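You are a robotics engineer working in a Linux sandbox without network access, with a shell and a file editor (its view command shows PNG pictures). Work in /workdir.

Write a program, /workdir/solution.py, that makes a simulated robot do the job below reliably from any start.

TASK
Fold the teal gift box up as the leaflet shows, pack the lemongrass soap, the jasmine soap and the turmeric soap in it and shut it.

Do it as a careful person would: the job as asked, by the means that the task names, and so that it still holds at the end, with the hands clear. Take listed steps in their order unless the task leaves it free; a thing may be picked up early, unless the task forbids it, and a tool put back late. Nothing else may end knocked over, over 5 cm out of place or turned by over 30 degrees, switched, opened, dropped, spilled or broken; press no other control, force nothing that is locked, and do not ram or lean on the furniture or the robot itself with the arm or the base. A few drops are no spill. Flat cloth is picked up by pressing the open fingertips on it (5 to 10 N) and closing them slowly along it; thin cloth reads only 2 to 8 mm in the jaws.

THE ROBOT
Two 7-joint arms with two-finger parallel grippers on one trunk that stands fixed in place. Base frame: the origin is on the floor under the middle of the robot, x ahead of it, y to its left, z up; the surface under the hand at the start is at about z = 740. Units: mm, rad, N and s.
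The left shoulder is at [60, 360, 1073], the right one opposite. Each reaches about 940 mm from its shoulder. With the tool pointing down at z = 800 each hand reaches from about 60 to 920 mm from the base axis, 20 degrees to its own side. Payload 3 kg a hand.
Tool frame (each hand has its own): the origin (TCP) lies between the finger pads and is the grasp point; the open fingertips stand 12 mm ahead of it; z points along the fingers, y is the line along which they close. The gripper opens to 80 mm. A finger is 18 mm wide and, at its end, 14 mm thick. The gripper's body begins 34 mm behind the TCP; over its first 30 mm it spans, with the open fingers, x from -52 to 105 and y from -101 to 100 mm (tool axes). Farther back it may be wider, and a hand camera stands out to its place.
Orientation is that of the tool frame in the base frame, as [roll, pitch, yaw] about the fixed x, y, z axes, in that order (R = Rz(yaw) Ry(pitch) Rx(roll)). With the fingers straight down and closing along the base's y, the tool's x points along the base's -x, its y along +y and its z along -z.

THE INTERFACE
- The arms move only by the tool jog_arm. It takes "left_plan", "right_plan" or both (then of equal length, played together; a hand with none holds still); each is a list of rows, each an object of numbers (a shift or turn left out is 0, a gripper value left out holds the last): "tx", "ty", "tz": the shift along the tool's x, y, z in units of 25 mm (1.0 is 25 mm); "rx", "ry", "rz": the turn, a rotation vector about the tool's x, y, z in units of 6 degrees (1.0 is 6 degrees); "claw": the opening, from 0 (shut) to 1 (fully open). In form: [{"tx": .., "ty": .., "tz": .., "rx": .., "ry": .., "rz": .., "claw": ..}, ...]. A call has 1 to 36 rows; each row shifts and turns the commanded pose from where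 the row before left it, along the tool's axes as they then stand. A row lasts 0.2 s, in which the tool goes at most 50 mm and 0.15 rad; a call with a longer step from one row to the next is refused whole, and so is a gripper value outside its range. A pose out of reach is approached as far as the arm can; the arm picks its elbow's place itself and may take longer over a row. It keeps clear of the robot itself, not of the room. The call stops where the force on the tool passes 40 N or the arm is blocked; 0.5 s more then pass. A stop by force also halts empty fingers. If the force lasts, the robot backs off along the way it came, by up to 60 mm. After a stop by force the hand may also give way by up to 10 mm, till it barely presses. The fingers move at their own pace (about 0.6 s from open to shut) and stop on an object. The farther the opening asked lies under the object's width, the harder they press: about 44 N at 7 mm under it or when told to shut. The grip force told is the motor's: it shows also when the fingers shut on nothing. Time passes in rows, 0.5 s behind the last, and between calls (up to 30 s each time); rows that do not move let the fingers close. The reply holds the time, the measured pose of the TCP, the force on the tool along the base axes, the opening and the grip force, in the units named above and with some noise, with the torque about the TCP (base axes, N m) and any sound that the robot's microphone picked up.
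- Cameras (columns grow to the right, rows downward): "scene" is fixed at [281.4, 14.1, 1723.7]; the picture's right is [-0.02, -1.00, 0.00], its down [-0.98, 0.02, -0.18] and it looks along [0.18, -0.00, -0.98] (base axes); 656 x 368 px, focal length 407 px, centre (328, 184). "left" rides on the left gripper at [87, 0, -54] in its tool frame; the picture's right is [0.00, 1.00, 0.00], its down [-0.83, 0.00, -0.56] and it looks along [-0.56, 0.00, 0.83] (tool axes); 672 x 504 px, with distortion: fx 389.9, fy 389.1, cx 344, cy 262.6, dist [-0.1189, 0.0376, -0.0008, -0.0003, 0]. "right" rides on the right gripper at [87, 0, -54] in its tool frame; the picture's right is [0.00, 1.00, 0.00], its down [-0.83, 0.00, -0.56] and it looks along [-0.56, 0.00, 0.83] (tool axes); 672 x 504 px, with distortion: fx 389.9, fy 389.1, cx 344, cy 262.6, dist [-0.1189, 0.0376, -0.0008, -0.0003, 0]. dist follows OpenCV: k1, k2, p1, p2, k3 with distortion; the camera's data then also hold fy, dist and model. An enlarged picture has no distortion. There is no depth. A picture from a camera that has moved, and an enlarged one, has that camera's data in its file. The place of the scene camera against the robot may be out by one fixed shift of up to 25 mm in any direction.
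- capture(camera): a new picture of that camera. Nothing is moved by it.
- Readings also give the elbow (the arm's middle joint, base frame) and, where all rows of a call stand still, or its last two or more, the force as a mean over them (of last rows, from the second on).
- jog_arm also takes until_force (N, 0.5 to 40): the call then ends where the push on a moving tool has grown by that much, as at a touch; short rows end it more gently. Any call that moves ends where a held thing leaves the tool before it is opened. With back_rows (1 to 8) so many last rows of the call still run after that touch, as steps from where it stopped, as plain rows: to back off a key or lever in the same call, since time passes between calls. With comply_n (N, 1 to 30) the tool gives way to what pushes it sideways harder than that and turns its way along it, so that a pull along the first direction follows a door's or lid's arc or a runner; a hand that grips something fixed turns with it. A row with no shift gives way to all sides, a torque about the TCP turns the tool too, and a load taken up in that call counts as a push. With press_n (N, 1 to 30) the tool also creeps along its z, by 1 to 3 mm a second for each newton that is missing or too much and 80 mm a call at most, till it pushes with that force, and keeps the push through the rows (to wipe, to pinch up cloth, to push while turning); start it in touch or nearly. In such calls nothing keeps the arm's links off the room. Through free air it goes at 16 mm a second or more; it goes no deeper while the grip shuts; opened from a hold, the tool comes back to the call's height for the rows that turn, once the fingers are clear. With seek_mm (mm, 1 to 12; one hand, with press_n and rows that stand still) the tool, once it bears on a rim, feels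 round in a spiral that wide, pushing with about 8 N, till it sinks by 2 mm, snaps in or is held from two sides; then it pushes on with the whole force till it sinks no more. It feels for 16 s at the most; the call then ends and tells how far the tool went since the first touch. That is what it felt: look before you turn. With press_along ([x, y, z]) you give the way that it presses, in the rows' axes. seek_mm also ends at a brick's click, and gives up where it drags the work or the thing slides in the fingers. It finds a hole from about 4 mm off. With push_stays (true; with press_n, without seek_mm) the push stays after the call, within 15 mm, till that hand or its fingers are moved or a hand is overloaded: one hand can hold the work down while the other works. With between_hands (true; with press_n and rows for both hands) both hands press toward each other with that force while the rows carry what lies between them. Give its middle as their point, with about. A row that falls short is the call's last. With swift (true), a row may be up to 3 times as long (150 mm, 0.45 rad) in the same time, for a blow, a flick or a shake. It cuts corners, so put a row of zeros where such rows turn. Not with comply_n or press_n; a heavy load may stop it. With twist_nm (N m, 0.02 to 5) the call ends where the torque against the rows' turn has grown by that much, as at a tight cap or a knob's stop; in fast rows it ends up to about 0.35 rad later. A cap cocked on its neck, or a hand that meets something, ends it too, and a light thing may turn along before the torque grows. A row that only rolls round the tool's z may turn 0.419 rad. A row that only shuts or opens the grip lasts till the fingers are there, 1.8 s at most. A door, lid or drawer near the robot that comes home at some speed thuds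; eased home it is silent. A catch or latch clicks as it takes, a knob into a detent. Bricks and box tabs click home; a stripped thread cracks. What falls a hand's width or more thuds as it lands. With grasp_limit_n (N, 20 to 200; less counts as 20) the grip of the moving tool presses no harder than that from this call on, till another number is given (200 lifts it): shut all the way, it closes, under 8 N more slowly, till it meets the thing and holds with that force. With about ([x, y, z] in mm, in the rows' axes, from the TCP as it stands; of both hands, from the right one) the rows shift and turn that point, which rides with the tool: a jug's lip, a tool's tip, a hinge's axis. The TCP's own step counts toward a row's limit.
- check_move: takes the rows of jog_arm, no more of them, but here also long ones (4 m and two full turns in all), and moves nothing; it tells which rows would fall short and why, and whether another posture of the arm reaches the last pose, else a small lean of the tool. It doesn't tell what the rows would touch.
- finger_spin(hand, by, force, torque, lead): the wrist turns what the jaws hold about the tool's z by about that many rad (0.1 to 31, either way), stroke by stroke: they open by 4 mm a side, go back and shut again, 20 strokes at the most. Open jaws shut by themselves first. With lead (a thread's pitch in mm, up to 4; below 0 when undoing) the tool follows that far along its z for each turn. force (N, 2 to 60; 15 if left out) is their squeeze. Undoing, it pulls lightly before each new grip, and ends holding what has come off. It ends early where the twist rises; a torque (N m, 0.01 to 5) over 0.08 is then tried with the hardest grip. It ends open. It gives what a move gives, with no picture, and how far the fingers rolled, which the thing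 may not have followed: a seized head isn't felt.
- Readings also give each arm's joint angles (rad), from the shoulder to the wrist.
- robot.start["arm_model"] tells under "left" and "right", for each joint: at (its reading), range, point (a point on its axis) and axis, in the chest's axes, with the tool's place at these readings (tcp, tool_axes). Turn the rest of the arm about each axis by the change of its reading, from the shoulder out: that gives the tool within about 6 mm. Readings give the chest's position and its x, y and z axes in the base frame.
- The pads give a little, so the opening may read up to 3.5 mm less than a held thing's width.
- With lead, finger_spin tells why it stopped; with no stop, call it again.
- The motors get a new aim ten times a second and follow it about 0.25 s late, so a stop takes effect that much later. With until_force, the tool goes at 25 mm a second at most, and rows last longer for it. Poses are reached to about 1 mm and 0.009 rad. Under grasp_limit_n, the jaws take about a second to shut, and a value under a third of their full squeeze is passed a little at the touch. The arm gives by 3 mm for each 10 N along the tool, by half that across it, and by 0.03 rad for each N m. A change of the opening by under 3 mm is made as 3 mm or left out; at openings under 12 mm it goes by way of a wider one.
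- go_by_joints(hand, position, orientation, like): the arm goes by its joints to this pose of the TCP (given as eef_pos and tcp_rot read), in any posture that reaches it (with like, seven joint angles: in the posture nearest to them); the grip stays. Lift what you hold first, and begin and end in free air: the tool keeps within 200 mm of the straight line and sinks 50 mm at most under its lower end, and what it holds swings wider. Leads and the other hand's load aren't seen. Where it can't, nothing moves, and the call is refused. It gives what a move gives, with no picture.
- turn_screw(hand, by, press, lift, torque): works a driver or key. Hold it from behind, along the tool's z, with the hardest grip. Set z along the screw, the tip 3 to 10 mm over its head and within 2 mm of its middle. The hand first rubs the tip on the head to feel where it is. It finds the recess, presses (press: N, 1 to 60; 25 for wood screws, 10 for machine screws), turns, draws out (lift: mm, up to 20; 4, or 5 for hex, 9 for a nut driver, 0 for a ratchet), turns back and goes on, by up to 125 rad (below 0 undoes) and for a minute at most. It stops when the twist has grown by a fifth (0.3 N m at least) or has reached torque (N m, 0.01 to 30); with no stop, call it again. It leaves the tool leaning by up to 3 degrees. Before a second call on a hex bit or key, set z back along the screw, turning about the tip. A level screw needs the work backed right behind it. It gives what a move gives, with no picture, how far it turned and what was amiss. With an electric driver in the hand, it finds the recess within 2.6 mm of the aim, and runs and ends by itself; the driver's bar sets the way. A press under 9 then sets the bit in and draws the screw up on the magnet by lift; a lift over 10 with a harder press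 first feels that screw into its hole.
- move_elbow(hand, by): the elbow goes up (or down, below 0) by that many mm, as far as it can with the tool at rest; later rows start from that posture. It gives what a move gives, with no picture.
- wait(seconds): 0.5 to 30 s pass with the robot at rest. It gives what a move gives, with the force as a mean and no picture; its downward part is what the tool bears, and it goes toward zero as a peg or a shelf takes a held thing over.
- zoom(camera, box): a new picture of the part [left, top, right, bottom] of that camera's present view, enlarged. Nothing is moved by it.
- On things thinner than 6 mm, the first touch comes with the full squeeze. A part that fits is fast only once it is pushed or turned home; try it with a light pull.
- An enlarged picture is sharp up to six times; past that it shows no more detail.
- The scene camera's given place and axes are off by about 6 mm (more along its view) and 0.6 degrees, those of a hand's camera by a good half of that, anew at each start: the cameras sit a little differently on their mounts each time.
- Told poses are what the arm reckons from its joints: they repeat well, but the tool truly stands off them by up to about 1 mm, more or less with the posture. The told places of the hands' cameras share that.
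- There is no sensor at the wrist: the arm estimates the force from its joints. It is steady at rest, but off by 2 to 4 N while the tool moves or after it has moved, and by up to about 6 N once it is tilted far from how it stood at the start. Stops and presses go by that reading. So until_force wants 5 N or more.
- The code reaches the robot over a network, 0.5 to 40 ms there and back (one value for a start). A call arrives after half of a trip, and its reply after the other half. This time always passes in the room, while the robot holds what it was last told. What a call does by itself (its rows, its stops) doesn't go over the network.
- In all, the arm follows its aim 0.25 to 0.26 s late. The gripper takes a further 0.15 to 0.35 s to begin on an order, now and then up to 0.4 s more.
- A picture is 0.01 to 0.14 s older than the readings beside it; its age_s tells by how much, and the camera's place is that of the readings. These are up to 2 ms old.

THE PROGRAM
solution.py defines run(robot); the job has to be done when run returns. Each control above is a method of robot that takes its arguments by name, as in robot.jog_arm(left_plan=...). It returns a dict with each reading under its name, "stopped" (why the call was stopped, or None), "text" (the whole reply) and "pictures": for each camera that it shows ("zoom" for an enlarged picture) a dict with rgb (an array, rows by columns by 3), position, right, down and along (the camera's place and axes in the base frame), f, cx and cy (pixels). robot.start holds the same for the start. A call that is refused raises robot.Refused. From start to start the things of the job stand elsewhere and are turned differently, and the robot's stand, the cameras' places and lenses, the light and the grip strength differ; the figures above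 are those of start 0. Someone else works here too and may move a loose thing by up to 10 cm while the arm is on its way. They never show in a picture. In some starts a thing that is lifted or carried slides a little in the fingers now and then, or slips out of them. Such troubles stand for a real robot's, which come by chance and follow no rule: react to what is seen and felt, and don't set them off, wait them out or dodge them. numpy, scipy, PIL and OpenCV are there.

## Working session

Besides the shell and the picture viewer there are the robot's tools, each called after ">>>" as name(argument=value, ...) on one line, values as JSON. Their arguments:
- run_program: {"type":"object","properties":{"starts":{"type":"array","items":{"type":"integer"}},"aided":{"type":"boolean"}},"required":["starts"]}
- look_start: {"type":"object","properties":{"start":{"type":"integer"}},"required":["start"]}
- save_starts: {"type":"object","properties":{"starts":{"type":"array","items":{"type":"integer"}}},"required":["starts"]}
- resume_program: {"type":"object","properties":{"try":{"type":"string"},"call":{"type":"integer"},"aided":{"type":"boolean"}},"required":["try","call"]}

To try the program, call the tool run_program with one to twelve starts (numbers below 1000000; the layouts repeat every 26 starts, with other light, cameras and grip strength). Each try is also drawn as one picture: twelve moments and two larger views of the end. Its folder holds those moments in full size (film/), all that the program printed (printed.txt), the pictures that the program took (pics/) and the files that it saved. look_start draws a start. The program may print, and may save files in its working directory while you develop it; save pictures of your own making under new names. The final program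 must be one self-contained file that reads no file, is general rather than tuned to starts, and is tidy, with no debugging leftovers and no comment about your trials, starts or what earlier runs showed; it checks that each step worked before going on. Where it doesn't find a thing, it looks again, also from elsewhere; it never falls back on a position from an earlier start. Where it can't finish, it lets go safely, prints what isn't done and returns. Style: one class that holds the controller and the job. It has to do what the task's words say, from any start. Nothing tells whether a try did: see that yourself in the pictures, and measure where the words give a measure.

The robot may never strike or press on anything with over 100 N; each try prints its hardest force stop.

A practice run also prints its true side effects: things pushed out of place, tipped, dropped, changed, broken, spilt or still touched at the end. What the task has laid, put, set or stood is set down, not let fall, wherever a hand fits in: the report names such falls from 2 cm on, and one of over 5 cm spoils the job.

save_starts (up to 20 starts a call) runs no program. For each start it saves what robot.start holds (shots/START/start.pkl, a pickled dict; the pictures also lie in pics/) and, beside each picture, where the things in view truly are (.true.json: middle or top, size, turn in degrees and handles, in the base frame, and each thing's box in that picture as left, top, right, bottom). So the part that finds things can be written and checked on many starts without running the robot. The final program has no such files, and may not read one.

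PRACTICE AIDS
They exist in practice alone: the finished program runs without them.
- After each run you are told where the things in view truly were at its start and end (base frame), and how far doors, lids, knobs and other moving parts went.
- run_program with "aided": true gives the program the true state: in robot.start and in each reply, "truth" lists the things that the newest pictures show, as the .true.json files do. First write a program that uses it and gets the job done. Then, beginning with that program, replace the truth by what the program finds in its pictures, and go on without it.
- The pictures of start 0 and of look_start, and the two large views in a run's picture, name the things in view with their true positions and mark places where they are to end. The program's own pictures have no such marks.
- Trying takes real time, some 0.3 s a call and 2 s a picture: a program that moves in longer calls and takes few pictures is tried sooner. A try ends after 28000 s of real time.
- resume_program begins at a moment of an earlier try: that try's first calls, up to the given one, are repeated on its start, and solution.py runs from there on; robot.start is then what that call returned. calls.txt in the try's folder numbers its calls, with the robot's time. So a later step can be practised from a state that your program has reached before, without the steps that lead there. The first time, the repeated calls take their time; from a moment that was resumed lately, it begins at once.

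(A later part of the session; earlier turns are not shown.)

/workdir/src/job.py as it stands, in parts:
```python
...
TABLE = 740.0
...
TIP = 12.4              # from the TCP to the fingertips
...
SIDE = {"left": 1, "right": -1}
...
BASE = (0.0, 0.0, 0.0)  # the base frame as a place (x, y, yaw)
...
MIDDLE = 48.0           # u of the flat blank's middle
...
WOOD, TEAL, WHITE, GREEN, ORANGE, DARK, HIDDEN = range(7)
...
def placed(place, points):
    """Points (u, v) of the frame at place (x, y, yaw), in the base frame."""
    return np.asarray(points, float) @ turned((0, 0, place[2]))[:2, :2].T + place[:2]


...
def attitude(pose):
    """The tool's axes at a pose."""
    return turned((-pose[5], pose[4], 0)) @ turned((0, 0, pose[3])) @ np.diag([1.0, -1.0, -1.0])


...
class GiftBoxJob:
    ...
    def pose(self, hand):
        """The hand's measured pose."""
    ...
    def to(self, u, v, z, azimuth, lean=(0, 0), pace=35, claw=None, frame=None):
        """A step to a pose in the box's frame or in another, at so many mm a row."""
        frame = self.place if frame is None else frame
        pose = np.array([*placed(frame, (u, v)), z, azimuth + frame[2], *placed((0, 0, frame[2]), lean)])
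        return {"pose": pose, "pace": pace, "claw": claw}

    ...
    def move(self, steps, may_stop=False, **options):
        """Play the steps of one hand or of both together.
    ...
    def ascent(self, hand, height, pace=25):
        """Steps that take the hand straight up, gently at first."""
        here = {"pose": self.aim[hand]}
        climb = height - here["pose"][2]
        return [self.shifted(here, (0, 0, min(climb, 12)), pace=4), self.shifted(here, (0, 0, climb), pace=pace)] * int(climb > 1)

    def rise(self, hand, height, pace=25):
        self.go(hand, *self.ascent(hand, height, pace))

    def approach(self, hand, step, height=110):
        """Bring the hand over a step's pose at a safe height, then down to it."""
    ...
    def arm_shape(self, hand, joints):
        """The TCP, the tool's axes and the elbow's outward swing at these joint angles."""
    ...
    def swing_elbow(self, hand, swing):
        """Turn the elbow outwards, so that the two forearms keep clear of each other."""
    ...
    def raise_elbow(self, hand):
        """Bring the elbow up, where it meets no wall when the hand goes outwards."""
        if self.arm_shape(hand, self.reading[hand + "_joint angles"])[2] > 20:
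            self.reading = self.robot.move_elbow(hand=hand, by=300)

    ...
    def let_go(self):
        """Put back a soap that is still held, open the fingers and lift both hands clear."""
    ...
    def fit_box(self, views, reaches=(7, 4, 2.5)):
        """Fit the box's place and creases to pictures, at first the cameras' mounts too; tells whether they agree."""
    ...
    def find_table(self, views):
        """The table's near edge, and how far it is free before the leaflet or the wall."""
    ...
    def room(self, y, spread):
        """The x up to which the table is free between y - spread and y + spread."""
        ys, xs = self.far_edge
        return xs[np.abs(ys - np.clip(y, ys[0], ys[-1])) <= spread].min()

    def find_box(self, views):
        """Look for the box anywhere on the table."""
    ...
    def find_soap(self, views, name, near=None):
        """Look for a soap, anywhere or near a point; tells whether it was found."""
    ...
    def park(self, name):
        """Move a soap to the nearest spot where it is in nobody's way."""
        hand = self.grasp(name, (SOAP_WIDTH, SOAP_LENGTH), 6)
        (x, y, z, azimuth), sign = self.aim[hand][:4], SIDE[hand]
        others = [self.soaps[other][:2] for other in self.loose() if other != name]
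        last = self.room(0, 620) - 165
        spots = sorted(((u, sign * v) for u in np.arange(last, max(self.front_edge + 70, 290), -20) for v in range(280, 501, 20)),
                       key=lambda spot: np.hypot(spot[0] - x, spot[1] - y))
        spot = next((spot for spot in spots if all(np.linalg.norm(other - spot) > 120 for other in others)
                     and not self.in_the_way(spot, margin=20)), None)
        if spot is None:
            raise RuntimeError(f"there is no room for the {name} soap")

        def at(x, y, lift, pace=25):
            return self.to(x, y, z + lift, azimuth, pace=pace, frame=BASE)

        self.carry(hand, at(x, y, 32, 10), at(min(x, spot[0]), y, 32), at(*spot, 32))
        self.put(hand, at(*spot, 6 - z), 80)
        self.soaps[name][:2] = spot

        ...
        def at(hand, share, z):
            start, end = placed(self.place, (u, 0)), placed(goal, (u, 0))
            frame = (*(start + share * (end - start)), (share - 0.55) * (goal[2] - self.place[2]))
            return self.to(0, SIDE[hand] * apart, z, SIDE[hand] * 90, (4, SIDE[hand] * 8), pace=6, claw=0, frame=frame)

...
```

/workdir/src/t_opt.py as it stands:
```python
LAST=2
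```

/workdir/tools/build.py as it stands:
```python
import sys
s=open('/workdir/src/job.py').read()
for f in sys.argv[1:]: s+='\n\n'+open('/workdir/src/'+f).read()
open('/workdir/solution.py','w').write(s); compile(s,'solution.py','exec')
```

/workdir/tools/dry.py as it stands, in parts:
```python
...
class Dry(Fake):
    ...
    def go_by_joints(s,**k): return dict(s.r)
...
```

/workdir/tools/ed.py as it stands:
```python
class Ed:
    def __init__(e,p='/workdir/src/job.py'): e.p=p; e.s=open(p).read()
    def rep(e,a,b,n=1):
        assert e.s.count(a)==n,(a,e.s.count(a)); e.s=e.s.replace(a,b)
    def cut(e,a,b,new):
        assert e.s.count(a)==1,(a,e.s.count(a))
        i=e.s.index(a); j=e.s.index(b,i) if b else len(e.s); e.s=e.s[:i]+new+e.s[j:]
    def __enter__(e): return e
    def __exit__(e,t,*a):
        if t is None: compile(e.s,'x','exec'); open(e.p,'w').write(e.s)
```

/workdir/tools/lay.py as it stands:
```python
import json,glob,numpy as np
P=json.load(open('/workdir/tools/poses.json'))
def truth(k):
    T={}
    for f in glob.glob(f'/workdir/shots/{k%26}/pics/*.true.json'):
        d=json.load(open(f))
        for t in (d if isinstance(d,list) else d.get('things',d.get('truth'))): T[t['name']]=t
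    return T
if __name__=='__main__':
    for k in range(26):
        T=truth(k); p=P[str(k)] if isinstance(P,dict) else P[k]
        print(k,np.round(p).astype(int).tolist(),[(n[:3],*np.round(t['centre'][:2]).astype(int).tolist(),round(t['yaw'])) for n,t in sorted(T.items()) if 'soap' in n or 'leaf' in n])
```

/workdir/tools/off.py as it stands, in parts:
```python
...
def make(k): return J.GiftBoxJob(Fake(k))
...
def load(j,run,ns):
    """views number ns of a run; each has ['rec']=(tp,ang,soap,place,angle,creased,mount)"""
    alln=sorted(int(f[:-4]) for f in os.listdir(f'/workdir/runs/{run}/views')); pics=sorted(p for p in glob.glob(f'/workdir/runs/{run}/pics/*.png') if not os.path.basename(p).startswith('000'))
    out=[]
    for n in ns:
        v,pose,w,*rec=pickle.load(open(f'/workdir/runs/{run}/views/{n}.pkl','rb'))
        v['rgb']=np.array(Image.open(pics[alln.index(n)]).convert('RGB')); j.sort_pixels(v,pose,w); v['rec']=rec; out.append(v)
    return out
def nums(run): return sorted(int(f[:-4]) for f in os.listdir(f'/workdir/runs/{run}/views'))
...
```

View /tmp/a.png

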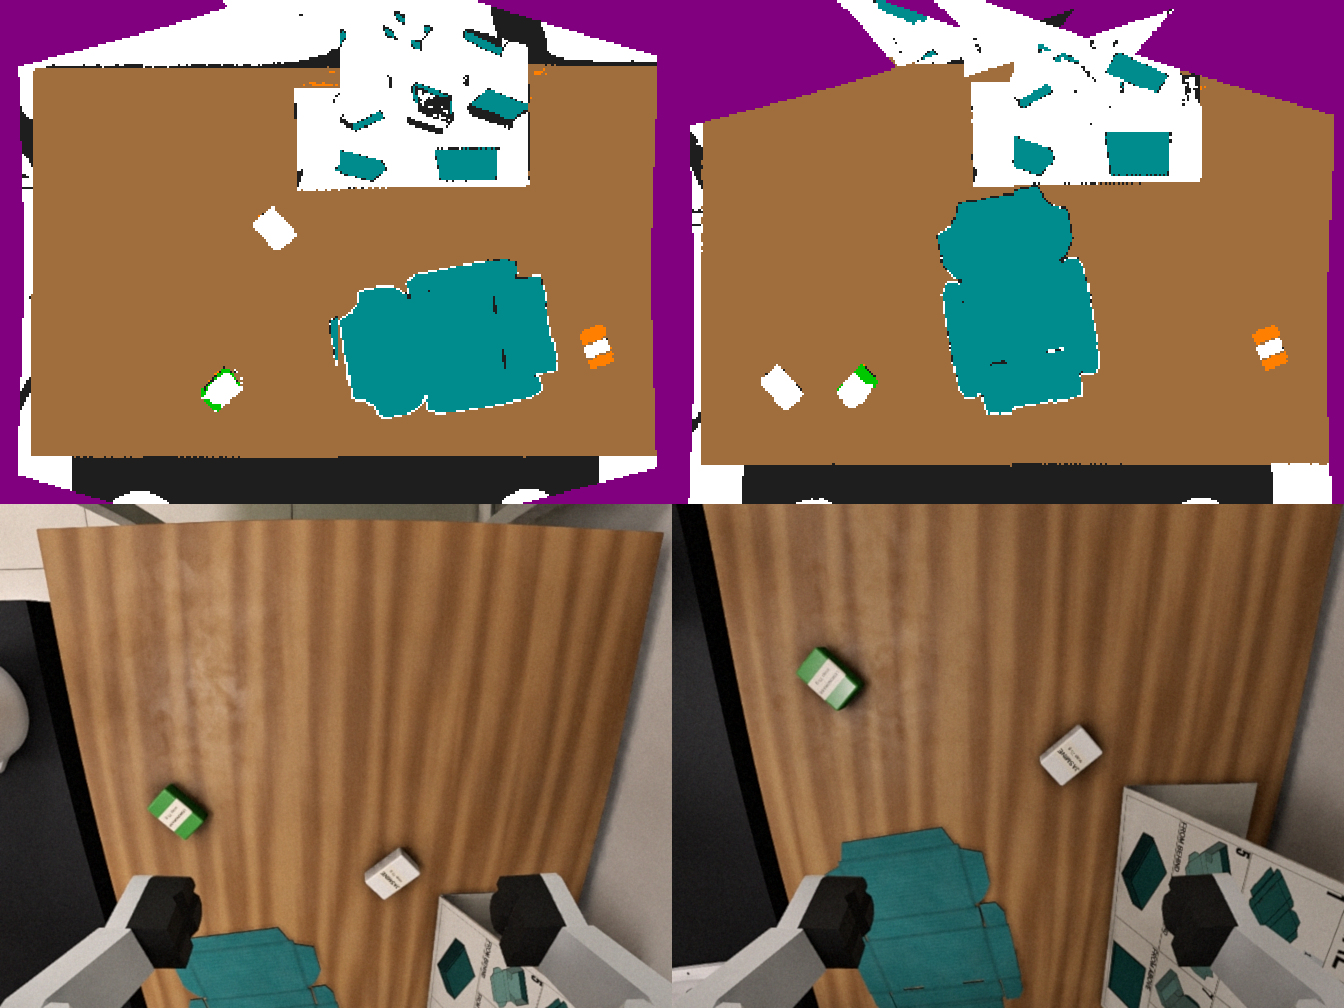

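```bash
cd /workdir && ./py - <<'E'
from ed import Ed
with Ed() as e:
    e.rep('''        # The lamp's gloss pales a colour but leaves the difference of red and blue.
        light, warmth = image.sum(-1), image[..., 0] - image[..., 2]
        warmth /= np.median(np.r_[warmth[kind == WOOD], 75])
        kind[(kind == WHITE) & (warmth > 0.55)] = WOOD
        kind[(kind == WOOD) & (warmth > 1.5)] = ORANGE
''','''        # The lamp's gloss pales a colour but leaves the differences of its parts.
        light = image.sum(-1)
        red, green, blue = np.moveaxis(image, -1, 0) / np.median(np.r_[(image[..., 0] - image[..., 2])[kind == WOOD], 75])
        kind[(kind == WHITE) & (red - blue > 0.55)] = WOOD
        kind[(kind == WHITE) & (np.minimum(green - red, green - blue) > 0.2)] = GREEN
        kind[(kind == WHITE) & (blue - red > 0.35)] = TEAL
        kind[(kind == WOOD) & (red - blue > 1.5)] = ORANGE
''')
    e.rep('''        blocked = (kinds == WHITE) & (wood_beyond == 0) & (xs > self.front_edge + 300)[:, None]
''','''        white = cv2.morphologyEx(np.uint8(kinds == WHITE), cv2.MORPH_OPEN, np.ones((3, 3)))
        blocked = (white > wood_beyond) & (xs > self.front_edge + 400)[:, None]
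''')
    e.rep('''        chosen, points, tangents, out, pixel = (part[keep] for part in (chosen, points, tangents, out, pixel))
''','''        chosen, points, tangents, out, pixel = (part[keep] for part in (chosen, points, tangents, out, pixel))
''')
    e.rep('''        return tuple(part[telling] for part in (chosen, miss, planes, lengthwise))''','''        return tuple(part[telling] for part in (chosen, miss / np.maximum(pixel, 1), planes, lengthwise))''')
    e.rep('''        Gives the edge points that should be in view, how far off each was found (nan if not within reach),
        the plane through the camera in which it lies, and whether it runs along u.''','''        Gives the edge points that should be in view, how far off each was found (in mm or, from afar, in pixels;
        nan if not within reach), the plane through the camera in which it lies, and whether it runs along u.''')
    e.rep('''        if any(close[group].sum() < max(10, 0.55 * group.sum()) for group in (lengthwise, ~lengthwise)):''','''        share = 0.82 if calibrate else 0.55
        if any(close[group].sum() < max(10, share * group.sum()) for group in (lengthwise, ~lengthwise)):''')
    e.rep('''        calibrate, before = not self.calibrated, self.mount
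''','''        before = self.mount
''')
    e.rep('''    def fit_box(self, views, reaches=(7, 4, 2.5)):
        """Fit the box's place and creases to pictures, at first the cameras' mounts too; tells whether they agree."""''','''    def fit_box(self, views, reaches=(7, 4, 2.5)):
        """Fit the box's place and creases to pictures, at first the cameras' mounts too; tells whether they agree."""
        calibrate = not self.calibrated''')
    e.rep('''            views, frame = [], (*placed(self.place, (MIDDLE, 0)), 0)
''','''            frame = (*placed(self.place, (MIDDLE, 0)), 0)
''')
    e.cut('''    def swing_elbow(self, hand, swing):''','''    def let_go(self):''','''    def set_elbow(self, hand, y):
        """Turn the elbow for work at y: outwards near the middle, to keep the forearms apart; up near the walls."""
        joints, swing = self.reading[hand + "_joint angles"], np.interp(SIDE[hand] * y, (220, 330), (50, 0))
        if abs(self.arm_shape(hand, joints)[2] - swing) < 18:
            return
        axes = attitude(self.aim[hand])
        tcp = self.aim[hand][:3] + (0, 0, TABLE) - TIP * axes[:, 2]

        def miss(trial):
            position, tool, now = self.arm_shape(hand, trial)
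            return np.r_[position - tcp, 200 * Rotation.from_matrix(tool @ axes.T).as_rotvec(), 0.3 * (now - swing)]

        low, high = np.array(self.arm_model[hand]["range"]).T + [[0.1], [-0.1]]
        seed = np.r_[np.array([-0.4, 0.9, 1.0, 0, -1.3, 0]) * swing / 50 + (0, 0, 0, 2.3, 0, 0.8), joints[6]]
        like = least_squares(miss, np.clip(seed, low + 0.01, high - 0.01), bounds=(low, high)).x
        try:
            self.reading = self.robot.go_by_joints(hand=hand, position=tcp.tolist(), like=like.tolist(),
                                                   orientation=Rotation.from_matrix(axes).as_euler("xyz").tolist())
        except self.robot.Refused:
            return
        if self.reading["stopped"]:
            self.aim[hand] = self.pose(hand)
            raise RuntimeError(self.reading["stopped"])

    def stand_by(self, out=130):
        """Take both hands to where they wait, high beside the box, with their cameras on it."""
        frame = (*self.place[:2], 0)
        for hand in sorted(SIDE, key=lambda hand: -self.aim[hand][2]):
            self.approach(hand, self.to(30, SIDE[hand] * out, 180, SIDE[hand] * 90, claw=80, frame=frame))
            self.set_elbow(hand, self.aim[hand][1])

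    def stand_back(self, x, ys):
        """Take the hands high up to these ys, where their cameras overlook the table."""
        self.move({hand: self.ascent(hand, 250, 35) for hand in ys})
        for hand, y in ys.items():
            if abs(y) > 220:
                self.set_elbow(hand, y)
        self.move({hand: [self.to(x, y, 400, SIDE[hand] * 90, (0, -SIDE[hand] * 15), claw=80, frame=BASE)]
                   for hand, y in ys.items()})

''')
    e.rep('''            self.raise_elbow(hand)
            self.approach(hand, self.to(*before[:2], 100''','''            self.rise(hand, 150)
            self.set_elbow(hand, SIDE[hand] * 330)
            self.approach(hand, self.to(*before[:2], 100''')
    e.rep('''        self.move({hand: [{**at(hand, 0, 170), "pace": 35, "claw": 80}] for hand in SIDE})
''','''        for hand in SIDE:
            self.set_elbow(hand, SIDE[hand] * max(SIDE[hand] * at(hand, share, 0)["pose"][1] for share in (0, 1)))
        self.move({hand: [{**at(hand, 0, 170), "pace": 35, "claw": 80}] for hand in SIDE})
''')
E
grep -n "def let_go" src/job.py; ./py - <<'E'
from off import *
for run,k in (('062_start10',10),('062_start5',5),('062_start8',8),('062_start22',22),('062_start25',25)):
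    N=nums(run); j=make(k); V=load(j,run,N[:16]); j.find_table(V[:4]); print(j.front_edge,j.room(0,110),j.room(0,240),j.room(0,500),j.room(0,620),j.find_box(V[:4]),j.agreement,j.fit_box(V[:12]),j.agreement); j.calibrated=True
    print([(j.find_soap(V[12:],n),(j.soaps[n][:2]-V[0]['rec'][2][n]['centre'][:2]).round(1) if n in V[0]['rec'][2] else j.soaps[n]) for n in J.SOAPS])
j=make(10); W=load(j,'062_start10',[122,123,126,127]); j.find_table(W); print(j.front_edge,j.room(0,110),j.room(0,240),j.room(0,500),j.room(0,620))
E
```

```text
289:    def let_go(self):
192.0 704.0 704.0 704.0 596.0 True [(np.int64(842), np.int64(864)), (np.int64(435), np.int64(446))] True [(np.int64(2709), np.int64(2786)), (np.int64(1166), np.int64(1210))]
[(True, array([-1. , -1.6])), (True, array([-0., -0.])), (True, array([ 1.1, -0.9]))]
200.0 672.0 660.0 660.0 660.0 True [(np.int64(694), np.int64(710)), (np.int64(568), np.int64(583))] True [(np.int64(2381), np.int64(2421)), (np.int64(1210), np.int64(1249))]
[(True, array([1.5, 0.7])), (True, array([0.2, 0.2])), (True, array([2.4, 0.2]))]
296.0 756.0 756.0 756.0 752.0 True [(np.int64(872), np.int64(878)), (np.int64(596), np.int64(612))] True [(np.int64(2689), np.int64(2735)), (np.int64(1215), np.int64(1249))]
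[(True, array([ 1. , -0.9])), (True, array([-0.7,  0.6])), (True, array([-0.4, -1.5]))]
196.0 692.0 692.0 692.0 692.0 True [(np.int64(674), np.int64(678)), (np.int64(527), np.int64(539))] True [(np.int64(2217), np.int64(2264)), (np.int64(1131), np.int64(1182))]
[(True, array([ 0.8, -0.3])), (True, array([-0.4,  0.1])), (True, array([-0.5, -1.2]))]
444.0 956.0 956.0 956.0 956.0 True [(np.int64(746), np.int64(769)), (np.int64(421), np.int64(441))] True [(np.int64(2262), np.int64(2338)), (np.int64(979), np.int64(1014))]Traceback (most recent call last):
  File "<stdin>", line 4, in <module>
KeyError: 'turmeric'
```

```bash
cd /workdir && grep -h "fold_up:92[0-9]\|read" runs/062_start8/log.txt runs/062_start25/log.txt | cut -c1-200; sed -i 's/last = self.room(0, 620) - 165/last = self.room(0, 500) - 165/' src/job.py; grep -h "side over\|wing over\|wing rest\|side rest" runs/05[0-6]_start12/printed.txt runs/04*_start12/printed.txt | cut -c1-220 | head
```

```text
163 308s lift_edge:898<fold_up:925 L[-22.0 149.2 0.4]a180 F[-3 9 5] w0/17 s31y427 err[-0.9 -0.9 -0.5] 
164 311s lift_edge:906<fold_up:925 L[-22.2 142.4 22.1]a180 F[-0 8 -0] w0/17 s30y425 err[-1.0 -0.3 -0.6] LS33
165 313s fold_up:926<fold_side:934 L[-22.0 154.1 1.9]a180 F[1 2 1] w0/17 s31y439 err[-1.1 -0.3 -0.6] LS12
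166 319s fold_up:927<fold_side:934 L[-21.0 86.6 17.6]a180 F[-0 6 14] w0/17 s33y407 err[-1.2 -0.2 -0.7] LBE-20 LS144 LFE-20
167 328s fold_up:928<fold_side:934 L[-20.8 86.2 16.9]a180 F[0 4 11] w0/17 s33y406 R[28.1 -49.5 3.8]a-90 F[-2 -6 15] w79/0 s50y448 err[-1.2 -0.2 -0.7] LBE-32 LS147 LFE-32
168 331s fold_up:929<fold_side:934 L[-21.7 134.5 60.3]a180 F[0 -0 0] w0/17 s30y435 err[-1.2 -0.2 -0.7] LBE-14 LS87 LFE-14
   read left side 87 true 87.0
181 357s lift_edge:898<fold_up:925 R[-22.6 -148.5 0.6]a-180 F[-3 -11 5] w0/25 s31y427 err[0.0 -0.3 -0.5] 
182 360s lift_edge:906<fold_up:925 R[-23.0 -141.2 22.5]a-180 F[-1 -9 0] w0/25 s30y424 err[-0.1 -0.8 -0.4] RS34
183 362s fold_up:926<fold_side:934 R[-22.3 -153.2 1.4]a-180 F[-1 -2 0] w0/25 s31y439 err[-0.1 -0.8 -0.4] RS12
184 368s fold_up:927<fold_side:934 R[-22.4 -85.7 17.8]a-180 F[-2 -9 14] w0/25 s33y408 err[-0.3 -0.9 -0.3] RFE-21 RS144 RBE-21
185 376s fold_up:928<fold_side:934 L[28.8 50.2 3.6]a90 F[0 3 16] w79/0 s53y456 R[-22.3 -85.2 16.8]a-180 F[-1 -6 11] w0/25 s33y407 err[-0.5 -0.9 -0.3] RFE-33 RS148 RBE-33
186 379s fold_up:929<fold_side:934 R[-22.6 -134.0 60.0]a-180 F[-1 0 0] w0/25 s30y437 err[-0.4 -0.8 -0.4] RFE-15 RS87 RBE-15
   read right side 87 true 87.1
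76 130s lift_edge:898<fold_up:925 L[-22.1 149.1 0.6]a181 F[-3 8 4] w0/28 s32y411 err[-0.7 -0.3 0.1] 
77 133s lift_edge:906<fold_up:925 L[-22.4 142.4 20.9]a181 F[-1 7 -2] w0/29 s32y409 err[-0.9 0.8 -0.2] LS31
78 135s fold_up:926<fold_side:934 L[-22.0 154.6 0.8]a181 F[-1 0 -1] w0/29 s32y420 err[-1.1 0.7 -0.1] LS10
79 141s fold_up:927<fold_side:934 L[-21.3 87.1 17.9]a181 F[-6 7 12] w0/28 s34y387 err[-1.2 0.7 -0.1] LFE-17 LS143 LBE-17
80 149s fold_up:928<fold_side:934 L[-21.3 86.5 17.2]a181 F[-5 5 9] w0/29 s34y387 R[28.8 -50.7 3.5]a-89 F[-1 -3 13] w80/0 s57y415 err[-1.2 0.7 -0.1] LFE-27 LS146 LBE-27
81 152s fold_up:929<fold_side:934 L[-21.8 135.0 59.2]a181 F[-1 -1 1] w0/28 s32y418 err[-1.3 0.8 -0.1] LFE-12 LS86 LBE-12
   read left side 87 true 86.1
94 179s lift_edge:898<fold_up:925 R[-23.1 -149.1 0.5]a-179 F[-3 -10 5] w0/29 s38y427 err[-0.7 -0.1 0.0] 
95 182s lift_edge:906<fold_up:925 R[-23.2 -141.2 21.6]a-179 F[-1 -8 -2] w0/30 s38y427 err[-1.1 -0.9 0.2] RS34
96 183s fold_up:926<fold_side:934 R[-22.8 -154.2 1.5]a-179 F[-1 -1 0] w0/28 s39y440 err[-1.1 -0.9 0.2] RS12
97 190s fold_up:927<fold_side:934 R[-22.2 -86.8 18.5]a-179 F[-5 -6 14] w0/30 s41y407 err[-1.6 -0.9 0.0] RBE-18 RS143 RFE-18
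98 198s fold_up:928<fold_side:934 L[28.8 50.9 3.8]a91 F[-3 4 12] w80/0 s52y410 R[-21.8 -86.0 17.2]a-179 F[-4 -4 11] w0/29 s41y407 err[-1.6 -0.9 0.0] RBE-28 RS146 RFE-28
99 201s fold_up:929<fold_side:934 R[-22.7 -134.1 60.2]a-179 F[0 -1 0] w0/29 s40y439 err[-1.6 -1.0 0.0] RBE-13 RS86 RFE-13
   read right side 87 true 86.5
```

```bash
cd /workdir && ./py - <<'E'
from ed import Ed
with Ed() as e:
    e.rep('"side": (88, 4, 159, 172)','"side": (86, 5, 159, 168)')
E
echo "" > src/t_opt.py; ./py tools/build.py t_log.py t_opt.py && ./py tools/dry.py 5 196 | tail -8
```

```text
park turmeric [ 491. -300.  -19.]
slide_box [ 463.   11. -167.] 
slide_box [ 430.   46. -107.] 
slide_box [383.  35. -47.] 
slide_box [368.   0.   0.] 
slide_box [381.   0.   0.] 
The box is folded, packed and shut.
2872 288 {'fold_up:930': (4, 'bump/body'), 'fold_up:932': (4, 'body/bump'), 'fold_ear:951': (8, 'body/bump'), 'close_lid:1119': (8, 'body/bump'), 'close_lid:1120': (8, 'bump/body')}
```

>>> run_program(starts=[0,5,10], aided=true)

```text
start 0: the program crashed; ended at 489 s after 233 calls; force stops 0; side effects: gift box is still touched; gift box lid is still touched; picture: runs/063_start0/film.png
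truly, at the start (base frame, mm): teal gift box middle [400.0, 65.0, 741.0], turned -80.0 degrees; lemongrass soap middle [513.0, 276.0, 752.0], turned 161.0 degrees; teal gift box inside top [401.0, 66.0, 743.0], turned -80.0 degrees; jasmine soap middle [374.0, 290.0, 752.0], turned -78.0 degrees; turmeric soap middle [471.0, -196.0, 752.0], turned 174.0 degrees; teal gift box right side middle [419.0, -49.0, 741.0], turned to 0.0 degrees (shut 90.0, open 0.0); teal gift box right front ear middle [338.0, -63.0, 741.0], turned to 0.0 degrees (shut 90.0, open 0.0); teal gift box right back ear middle [498.0, -36.0, 741.0], turned to 0.0 degrees (shut 90.0, open 0.0); teal gift box front wall middle [319.0, 52.0, 741.0], turned to -0.0 degrees (shut 90.0, open 0.0); teal gift box back wall middle [480.0, 79.0, 741.0], turned to -0.0 degrees (shut 90.0, open 0.0); teal gift box wall top middle [297.0, 48.0, 741.0], turned to -0.0 degrees (shut 90.0, open 0.0); teal gift box left lid wing middle [540.0, 197.0, 741.0], turned to 0.0 degrees (shut 90.0, open 0.0); teal gift box inner wall middle [275.0, 44.0, 741.0], turned to 0.0 degrees (shut 90.0, open 0.0); teal gift box right lid wing middle [575.0, -13.0, 741.0], turned to 0.0 degrees (shut 90.0, open 0.0); teal gift box left back ear middle [460.0, 193.0, 741.0], turned to 0.0 degrees (shut 90.0, open 0.0); teal gift box lid middle [555.0, 91.0, 741.0], turned to -0.0 degrees (shut 90.0, open 0.0)
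truly, at the end (base frame, mm): teal gift box middle [436.0, -2.0, 741.0], turned -91.0 degrees; lemongrass soap middle [513.0, 276.0, 752.0], turned 161.0 degrees; teal gift box inside top [437.0, -2.0, 743.0], turned -91.0 degrees; jasmine soap middle [374.0, 290.0, 752.0], turned -78.0 degrees; turmeric soap middle [499.0, -279.0, 752.0], turned 173.0 degrees; teal gift box back wall middle [517.0, -2.0, 741.0], turned to -0.0 degrees (shut 90.0, open 0.0); teal gift box left back ear middle [496.0, 73.0, 762.0], turned to 85.4 degrees (shut 90.0, open 0.0); teal gift box lid middle [593.0, -3.0, 741.0], turned to 0.0 degrees (shut 90.0, open 0.0); teal gift box left lid wing middle [597.0, 103.0, 742.0], turned to 0.2 degrees (shut 90.0, open 0.0); teal gift box right back ear middle [495.0, -77.0, 761.0], turned to 85.5 degrees (shut 90.0, open 0.0); teal gift box left side middle [437.0, 96.0, 761.0], turned to 87.9 degrees (shut 90.0, open 0.0); teal gift box lid flap middle [665.0, -4.0, 742.0], turned to 0.1 degrees (shut 90.0, open 0.0); teal gift box right lid wing middle [595.0, -109.0, 742.0], turned to 0.1 degrees (shut 90.0, open 0.0); teal gift box right side middle [435.0, -98.0, 761.0], turned to 89.0 degrees (shut 90.0, open 0.0); teal gift box left front ear middle [376.0, 72.0, 762.0], turned to 85.2 degrees (shut 90.0, open 0.0); teal gift box inner wall middle [371.0, -1.0, 782.0], turned to 63.9 degrees (shut 90.0, open 0.0)
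truly, parts that move: teal gift box right side turns from 90 (shut) to 0 (open) degrees: 0 at the start, 0 to 150.4 on the way, 89 at the end; teal gift box right front ear turns from 90 (shut) to 0 (open) degrees: 0 at the start, -44.7 to 145.3 on the way, 86 at the end; teal gift box right back ear turns from 90 (shut) to 0 (open) degrees: 0 at the start, -44.6 to 146.1 on the way, 85.5 at the end; teal gift box front wall turns from 90 (shut) to 0 (open) degrees: -0 at the start, -0 to 90.6 on the way, 51.8 at the end; teal gift box back wall turns from 90 (shut) to 0 (open) degrees: -0 at the start, -0.1 to 0.2 on the way, -0 at the end; teal gift box wall top turns from 90 (shut) to 0 (open) degrees: -0 at the start, -0 to 98.3 on the way, 55.2 at the end; teal gift box left lid wing turns from 90 (shut) to 0 (open) degrees: 0 at the start, 0 to 0.2 on the way, 0.2 at the end; teal gift box inner wall turns from 90 (shut) to 0 (open) degrees: 0 at the start, 0 to 109.9 on the way, 63.9 at the end
While arranging things: stopped in row 6 (right hand): the force on the tool changed by as much as was asked; the commanded pose now lies on the row's line, as far along as the tool got
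While arranging things: a soap has slipped or met something
Traceback (most recent call last):
  File "solution.py", line 1269, in run
    j.run(); L.w('=== end'); print(L.n,'calls',' '.join(f'{k}{v:.0f}' for k,v in L.ang.items()))
    ~~~~~^^
  File "solution.py", line 1172, in run
    method(*args)
    ~~~~~~^^^^^^^
  File "solution.py", line 1266, in go
    L.w(f'=== {i} {label} (call {L.n})'); method(*a)
                                          ~~~~~~^^^^
  File "solution.py", line 1039, in lock_front
    folded = self.attempt(self.fold_front)
  File "solution.py", line 1141, in attempt
    action(*args)
    ~~~~~~^^^^^^^
  File "solution.py", line 975, in fold_front
    table, _ = self.lift_edge(hand, step, 85.5, [*range(2, 20, 2), *range(20, 57, 3)] * flat, sag=1 / 15)
                                                ~~~~~~~~~~~~~~~~~~~~~~~~~~~~~~~~~~~~~~^~~~~~
TypeError: can't multiply sequence by non-int of type 'numpy.bool'

start 5: the program crashed; ended at 719 s after 327 calls; force stops 2, the hardest at 40 N; side effects: gift box is still touched; gift box lid is still touched; picture: runs/063_start5/film.png
truly, at the start (base frame, mm): teal gift box middle [438.0, -41.0, 741.0], turned 103.0 degrees; lemongrass soap middle [280.0, 259.0, 752.0], turned -59.0 degrees; teal gift box inside top [436.0, -41.0, 743.0], turned 103.0 degrees; jasmine soap middle [514.0, 263.0, 752.0], turned -29.0 degrees; turmeric soap middle [488.0, -206.0, 752.0], turned 71.0 degrees; teal gift box left front ear middle [545.0, -135.0, 741.0], turned to 0.0 degrees (shut 90.0, open 0.0); teal gift box left side middle [465.0, -154.0, 741.0], turned to 0.0 degrees (shut 90.0, open 0.0); teal gift box right front ear middle [492.0, 91.0, 741.0], turned to 0.0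 degrees (shut 90.0, open 0.0); leaflet middle [777.0, 6.0, 873.0], turned -99.0 degrees; teal gift box left back ear middle [386.0, -172.0, 741.0], turned to 0.0 degrees (shut 90.0, open 0.0); teal gift box right side middle [412.0, 72.0, 741.0], turned to 0.0 degrees (shut 90.0, open 0.0); teal gift box inner wall middle [561.0, -12.0, 741.0], turned to 0.0 degrees (shut 90.0, open 0.0); teal gift box wall top middle [539.0, -17.0, 741.0], turned to -0.0 degrees (shut 90.0, open 0.0); teal gift box front wall middle [517.0, -22.0, 741.0], turned to -0.0 degrees (shut 90.0, open 0.0); teal gift box right back ear middle [333.0, 54.0, 741.0], turned to 0.0 degrees (shut 90.0, open 0.0); teal gift box left lid wing middle [307.0, -181.0, 741.0], turned to 0.0 degrees (shut 90.0, open 0.0)
truly, at the end (base frame, mm): teal gift box middle [399.0, 0.0, 741.0], turned -90.0 degrees; lemongrass soap middle [280.0, 259.0, 752.0], turned -59.0 degrees; teal gift box inside top [400.0, 0.0, 743.0], turned -90.0 degrees; jasmine soap middle [514.0, 263.0, 752.0], turned -29.0 degrees; turmeric soap middle [450.0, -339.0, 752.0], turned 71.0 degrees; teal gift box back wall middle [480.0, 1.0, 741.0], turned to -0.0 degrees (shut 90.0, open 0.0); teal gift box left back ear middle [458.0, 76.0, 762.0], turned to 85.5 degrees (shut 90.0, open 0.0); teal gift box lid middle [556.0, 1.0, 741.0], turned to 0.0 degrees (shut 90.0, open 0.0); teal gift box left lid wing middle [558.0, 107.0, 742.0], turned to 0.5 degrees (shut 90.0, open 0.0); teal gift box right back ear middle [459.0, -74.0, 762.0], turned to 85.2 degrees (shut 90.0, open 0.0); teal gift box left side middle [398.0, 98.0, 761.0], turned to 86.8 degrees (shut 90.0, open 0.0); teal gift box lid flap middle [628.0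, 1.0, 742.0], turned to 0.4 degrees (shut 90.0, open 0.0); teal gift box right lid wing middle [559.0, -105.0, 742.0], turned to 0.6 degrees (shut 90.0, open 0.0); teal gift box right side middle [399.0, -97.0, 761.0], turned to 88.0 degrees (shut 90.0, open 0.0); teal gift box left front ear middle [338.0, 74.0, 762.0], turned to 85.6 degrees (shut 90.0, open 0.0); teal gift box front wall middle [322.0, 0.0, 754.0], turned to 40.9 degrees (shut 90.0, open 0.0)
truly, parts that move: teal gift box left front ear turns from 90 (shut) to 0 (open) degrees: 0 at the start, -29.5 to 145.7 on the way, 85.6 at the end; teal gift box left side turns from 90 (shut) to 0 (open) degrees: 0 at the start, 0 to 146.8 on the way, 86.8 at the end; teal gift box right front ear turns from 90 (shut) to 0 (open) degrees: 0 at the start, -39.6 to 145 on the way, 85.1 at the end; teal gift box left back ear turns from 90 (shut) to 0 (open) degrees: 0 at the start, -29.4 to 146.2 on the way, 85.5 at the end; teal gift box right side turns from 90 (shut) to 0 (open) degrees: 0 at the start, 0 to 149.1 on the way, 88 at the end; teal gift box inner wall turns from 90 (shut) to 0 (open) degrees: 0 at the start, 0 to 78.3 on the way, 43.9 at the end; teal gift box wall top turns from 90 (shut) to 0 (open) degrees: -0 at the start, -0.1 to 98.3 on the way, 56.2 at the end; teal gift box front wall turns from 90 (shut) to 0 (open) degrees: -0 at the start, -0 to 90.6 on the way, 40.9 at the end
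While arranging things: stopped in row 13 (right hand): the force on the tool passed its limit at 40 N (the readings are from after the stop); the commanded pose is now the measured one
Trying again: stopped in row 5 (right hand): the force on the tool passed its limit at 40 N (the readings are from after the stop); the commanded pose is now the measured one
Traceback (most recent call last):
  File "solution.py", line 1269, in run
    j.run(); L.w('=== end'); print(L.n,'calls',' '.join(f'{k}{v:.0f}' for k,v in L.ang.items()))
    ~~~~~^^
  File "solution.py", line 1172, in run
    method(*args)
    ~~~~~~^^^^^^^
  File "solution.py", line 1266, in go
    L.w(f'=== {i} {label} (call {L.n})'); method(*a)
                                          ~~~~~~^^^^
  File "solution.py", line 1039, in lock_front
    folded = self.attempt(self.fold_front)
  File "solution.py", line 1141, in attempt
    action(*args)
    ~~~~~~^^^^^^^
  File "solution.py", line 975, in fold_front
    table, _ = self.lift_edge(hand, step, 85.5, [*range(2, 20, 2), *range(20, 57, 3)] * flat, sag=1 / 15)
                                                ~~~~~~~~~~~~~~~~~~~~~~~~~~~~~~~~~~~~~~^~~~~~
TypeError: can't multiply sequence by non-int of type 'numpy.bool'

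start 10: the program crashed; ended at 556 s after 251 calls; force stops 0; side effects: gift box is still touched; gift box lid is still touched; picture: runs/063_start10/film.png
truly, at the start (base frame, mm): teal gift box middle [419.0, -248.0, 741.0], turned 10.0 degrees; teal gift box inside top [419.0, -247.0, 743.0], turned 10.0 degrees; jasmine soap middle [622.0, 115.0, 752.0], turned 132.0 degrees; turmeric soap middle [404.0, -482.0, 752.0], turned 111.0 degrees; teal gift box front wall middle [434.0, -328.0, 741.0], turned to -0.0 degrees (shut 90.0, open 0.0); teal gift box wall top middle [438.0, -351.0, 741.0], turned to -0.0 degrees (shut 90.0, open 0.0); teal gift box inner wall middle [442.0, -373.0, 741.0], turned to 0.0 degrees (shut 90.0, open 0.0); teal gift box right front ear middle [548.0, -308.0, 741.0], turned to 0.0 degrees (shut 90.0, open 0.0); teal gift box left front ear middle [320.0, -350.0, 741.0], turned to 0.0 degrees (shut 90.0, open 0.0); teal gift box right side middle [533.0, -227.0, 741.0], turned to 0.0 degrees (shut 90.0, open 0.0); teal gift box left side middle [305.0, -269.0, 741.0], turned to 0.0 degrees (shut 90.0, open 0.0); teal gift box right lid wing middle [495.0, -72.0, 741.0], turned to 0.0 degrees (shut 90.0, open 0.0); teal gift box back wall middle [404.0, -168.0, 741.0], turned to -0.0 degrees (shut 90.0, open 0.0); teal gift box right back ear middle [519.0, -148.0, 741.0], turned to 0.0 degrees (shut 90.0, open 0.0); teal gift box left back ear middle [291.0, -190.0, 741.0], turned to 0.0 degrees (shut 90.0, open 0.0); teal gift box lid flap middle [378.0, -23.0, 741.0], turned to 0.0 degrees (shut 90.0, open 0.0)
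truly, at the end (base frame, mm): teal gift box middle [429.0, 0.0, 741.0], turned -91.0 degrees; lemongrass soap middle [319.0, 281.0, 752.0], turned -135.0 degrees; teal gift box inside top [431.0, 0.0, 743.0], turned -91.0 degrees; jasmine soap middle [539.0, 280.0, 752.0], turned 132.0 degrees; turmeric soap middle [404.0, -482.0, 752.0], turned 111.0 degrees; teal gift box back wall middle [510.0, -1.0, 741.0], turned to -0.0 degrees (shut 90.0, open 0.0); teal gift box left back ear middle [490.0, 74.0, 761.0], turned to 85.4 degrees (shut 90.0, open 0.0); teal gift box lid middle [586.0, -3.0, 741.0], turned to 0.0 degrees (shut 90.0, open 0.0); teal gift box left lid wing middle [591.0, 103.0, 742.0], turned to 0.1 degrees (shut 90.0, open 0.0); teal gift box right back ear middle [487.0, -75.0, 761.0], turned to 85.8 degrees (shut 90.0, open 0.0); teal gift box left side middle [431.0, 97.0, 761.0], turned to 89.1 degrees (shut 90.0, open 0.0); teal gift box lid flap middle [658.0, -4.0, 742.0], turned to 0.0 degrees (shut 90.0, open 0.0); teal gift box right lid wing middle [587.0, -109.0, 742.0], turned to 0.2 degrees (shut 90.0, open 0.0); teal gift box right side middle [427.0, -97.0, 761.0], turned to 89.2 degrees (shut 90.0, open 0.0); teal gift box left front ear middle [370.0, 74.0, 761.0], turned to 86.1 degrees (shut 90.0, open 0.0); teal gift box inner wall middle [364.0, 1.0, 783.0], turned to 61.1 degrees (shut 90.0, open 0.0)
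truly, parts that move: teal gift box front wall turns from 90 (shut) to 0 (open) degrees: -0 at the start, -0 to 90.6 on the way, 89.3 at the end; teal gift box wall top turns from 90 (shut) to 0 (open) degrees: -0 at the start, -0 to 98.2 on the way, 55.5 at the end; teal gift box inner wall turns from 90 (shut) to 0 (open) degrees: 0 at the start, 0 to 104.5 on the way, 61.1 at the end; teal gift box right front ear turns from 90 (shut) to 0 (open) degrees: 0 at the start, -45.6 to 144.8 on the way, 86.2 at the end; teal gift box left front ear turns from 90 (shut) to 0 (open) degrees: 0 at the start, -44.9 to 145.9 on the way, 86.1 at the end; teal gift box right side turns from 90 (shut) to 0 (open) degrees: 0 at the start, 0 to 150.6 on the way, 89.2 at the end; teal gift box left side turns from 90 (shut) to 0 (open) degrees: 0 at the start, 0 to 150.5 on the way, 89.1 at the end; teal gift box right lid wing turns from 90 (shut) to 0 (open) degrees: 0 at the start, 0 to 0.2 on the way, 0.2 at the end
Traceback (most recent call last):
  File "solution.py", line 1269, in run
    j.run(); L.w('=== end'); print(L.n,'calls',' '.join(f'{k}{v:.0f}' for k,v in L.ang.items()))
    ~~~~~^^
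  File "solution.py", line 1172, in run
    method(*args)
    ~~~~~~^^^^^^^
  File "solution.py", line 1266, in go
    L.w(f'=== {i} {label} (call {L.n})'); method(*a)
                                          ~~~~~~^^^^
  File "solution.py", line 1039, in lock_front
    folded = self.attempt(self.fold_front)
  File "solution.py", line 1141, in attempt
    action(*args)
    ~~~~~~^^^^^^^
  File "solution.py", line 975, in fold_front
    table, _ = self.lift_edge(hand, step, 85.5, [*range(2, 20, 2), *range(20, 57, 3)] * flat, sag=1 / 15)
                                                ~~~~~~~~~~~~~~~~~~~~~~~~~~~~~~~~~~~~~~^~~~~~
TypeError: can't multiply sequence by non-int of type 'numpy.bool'
```

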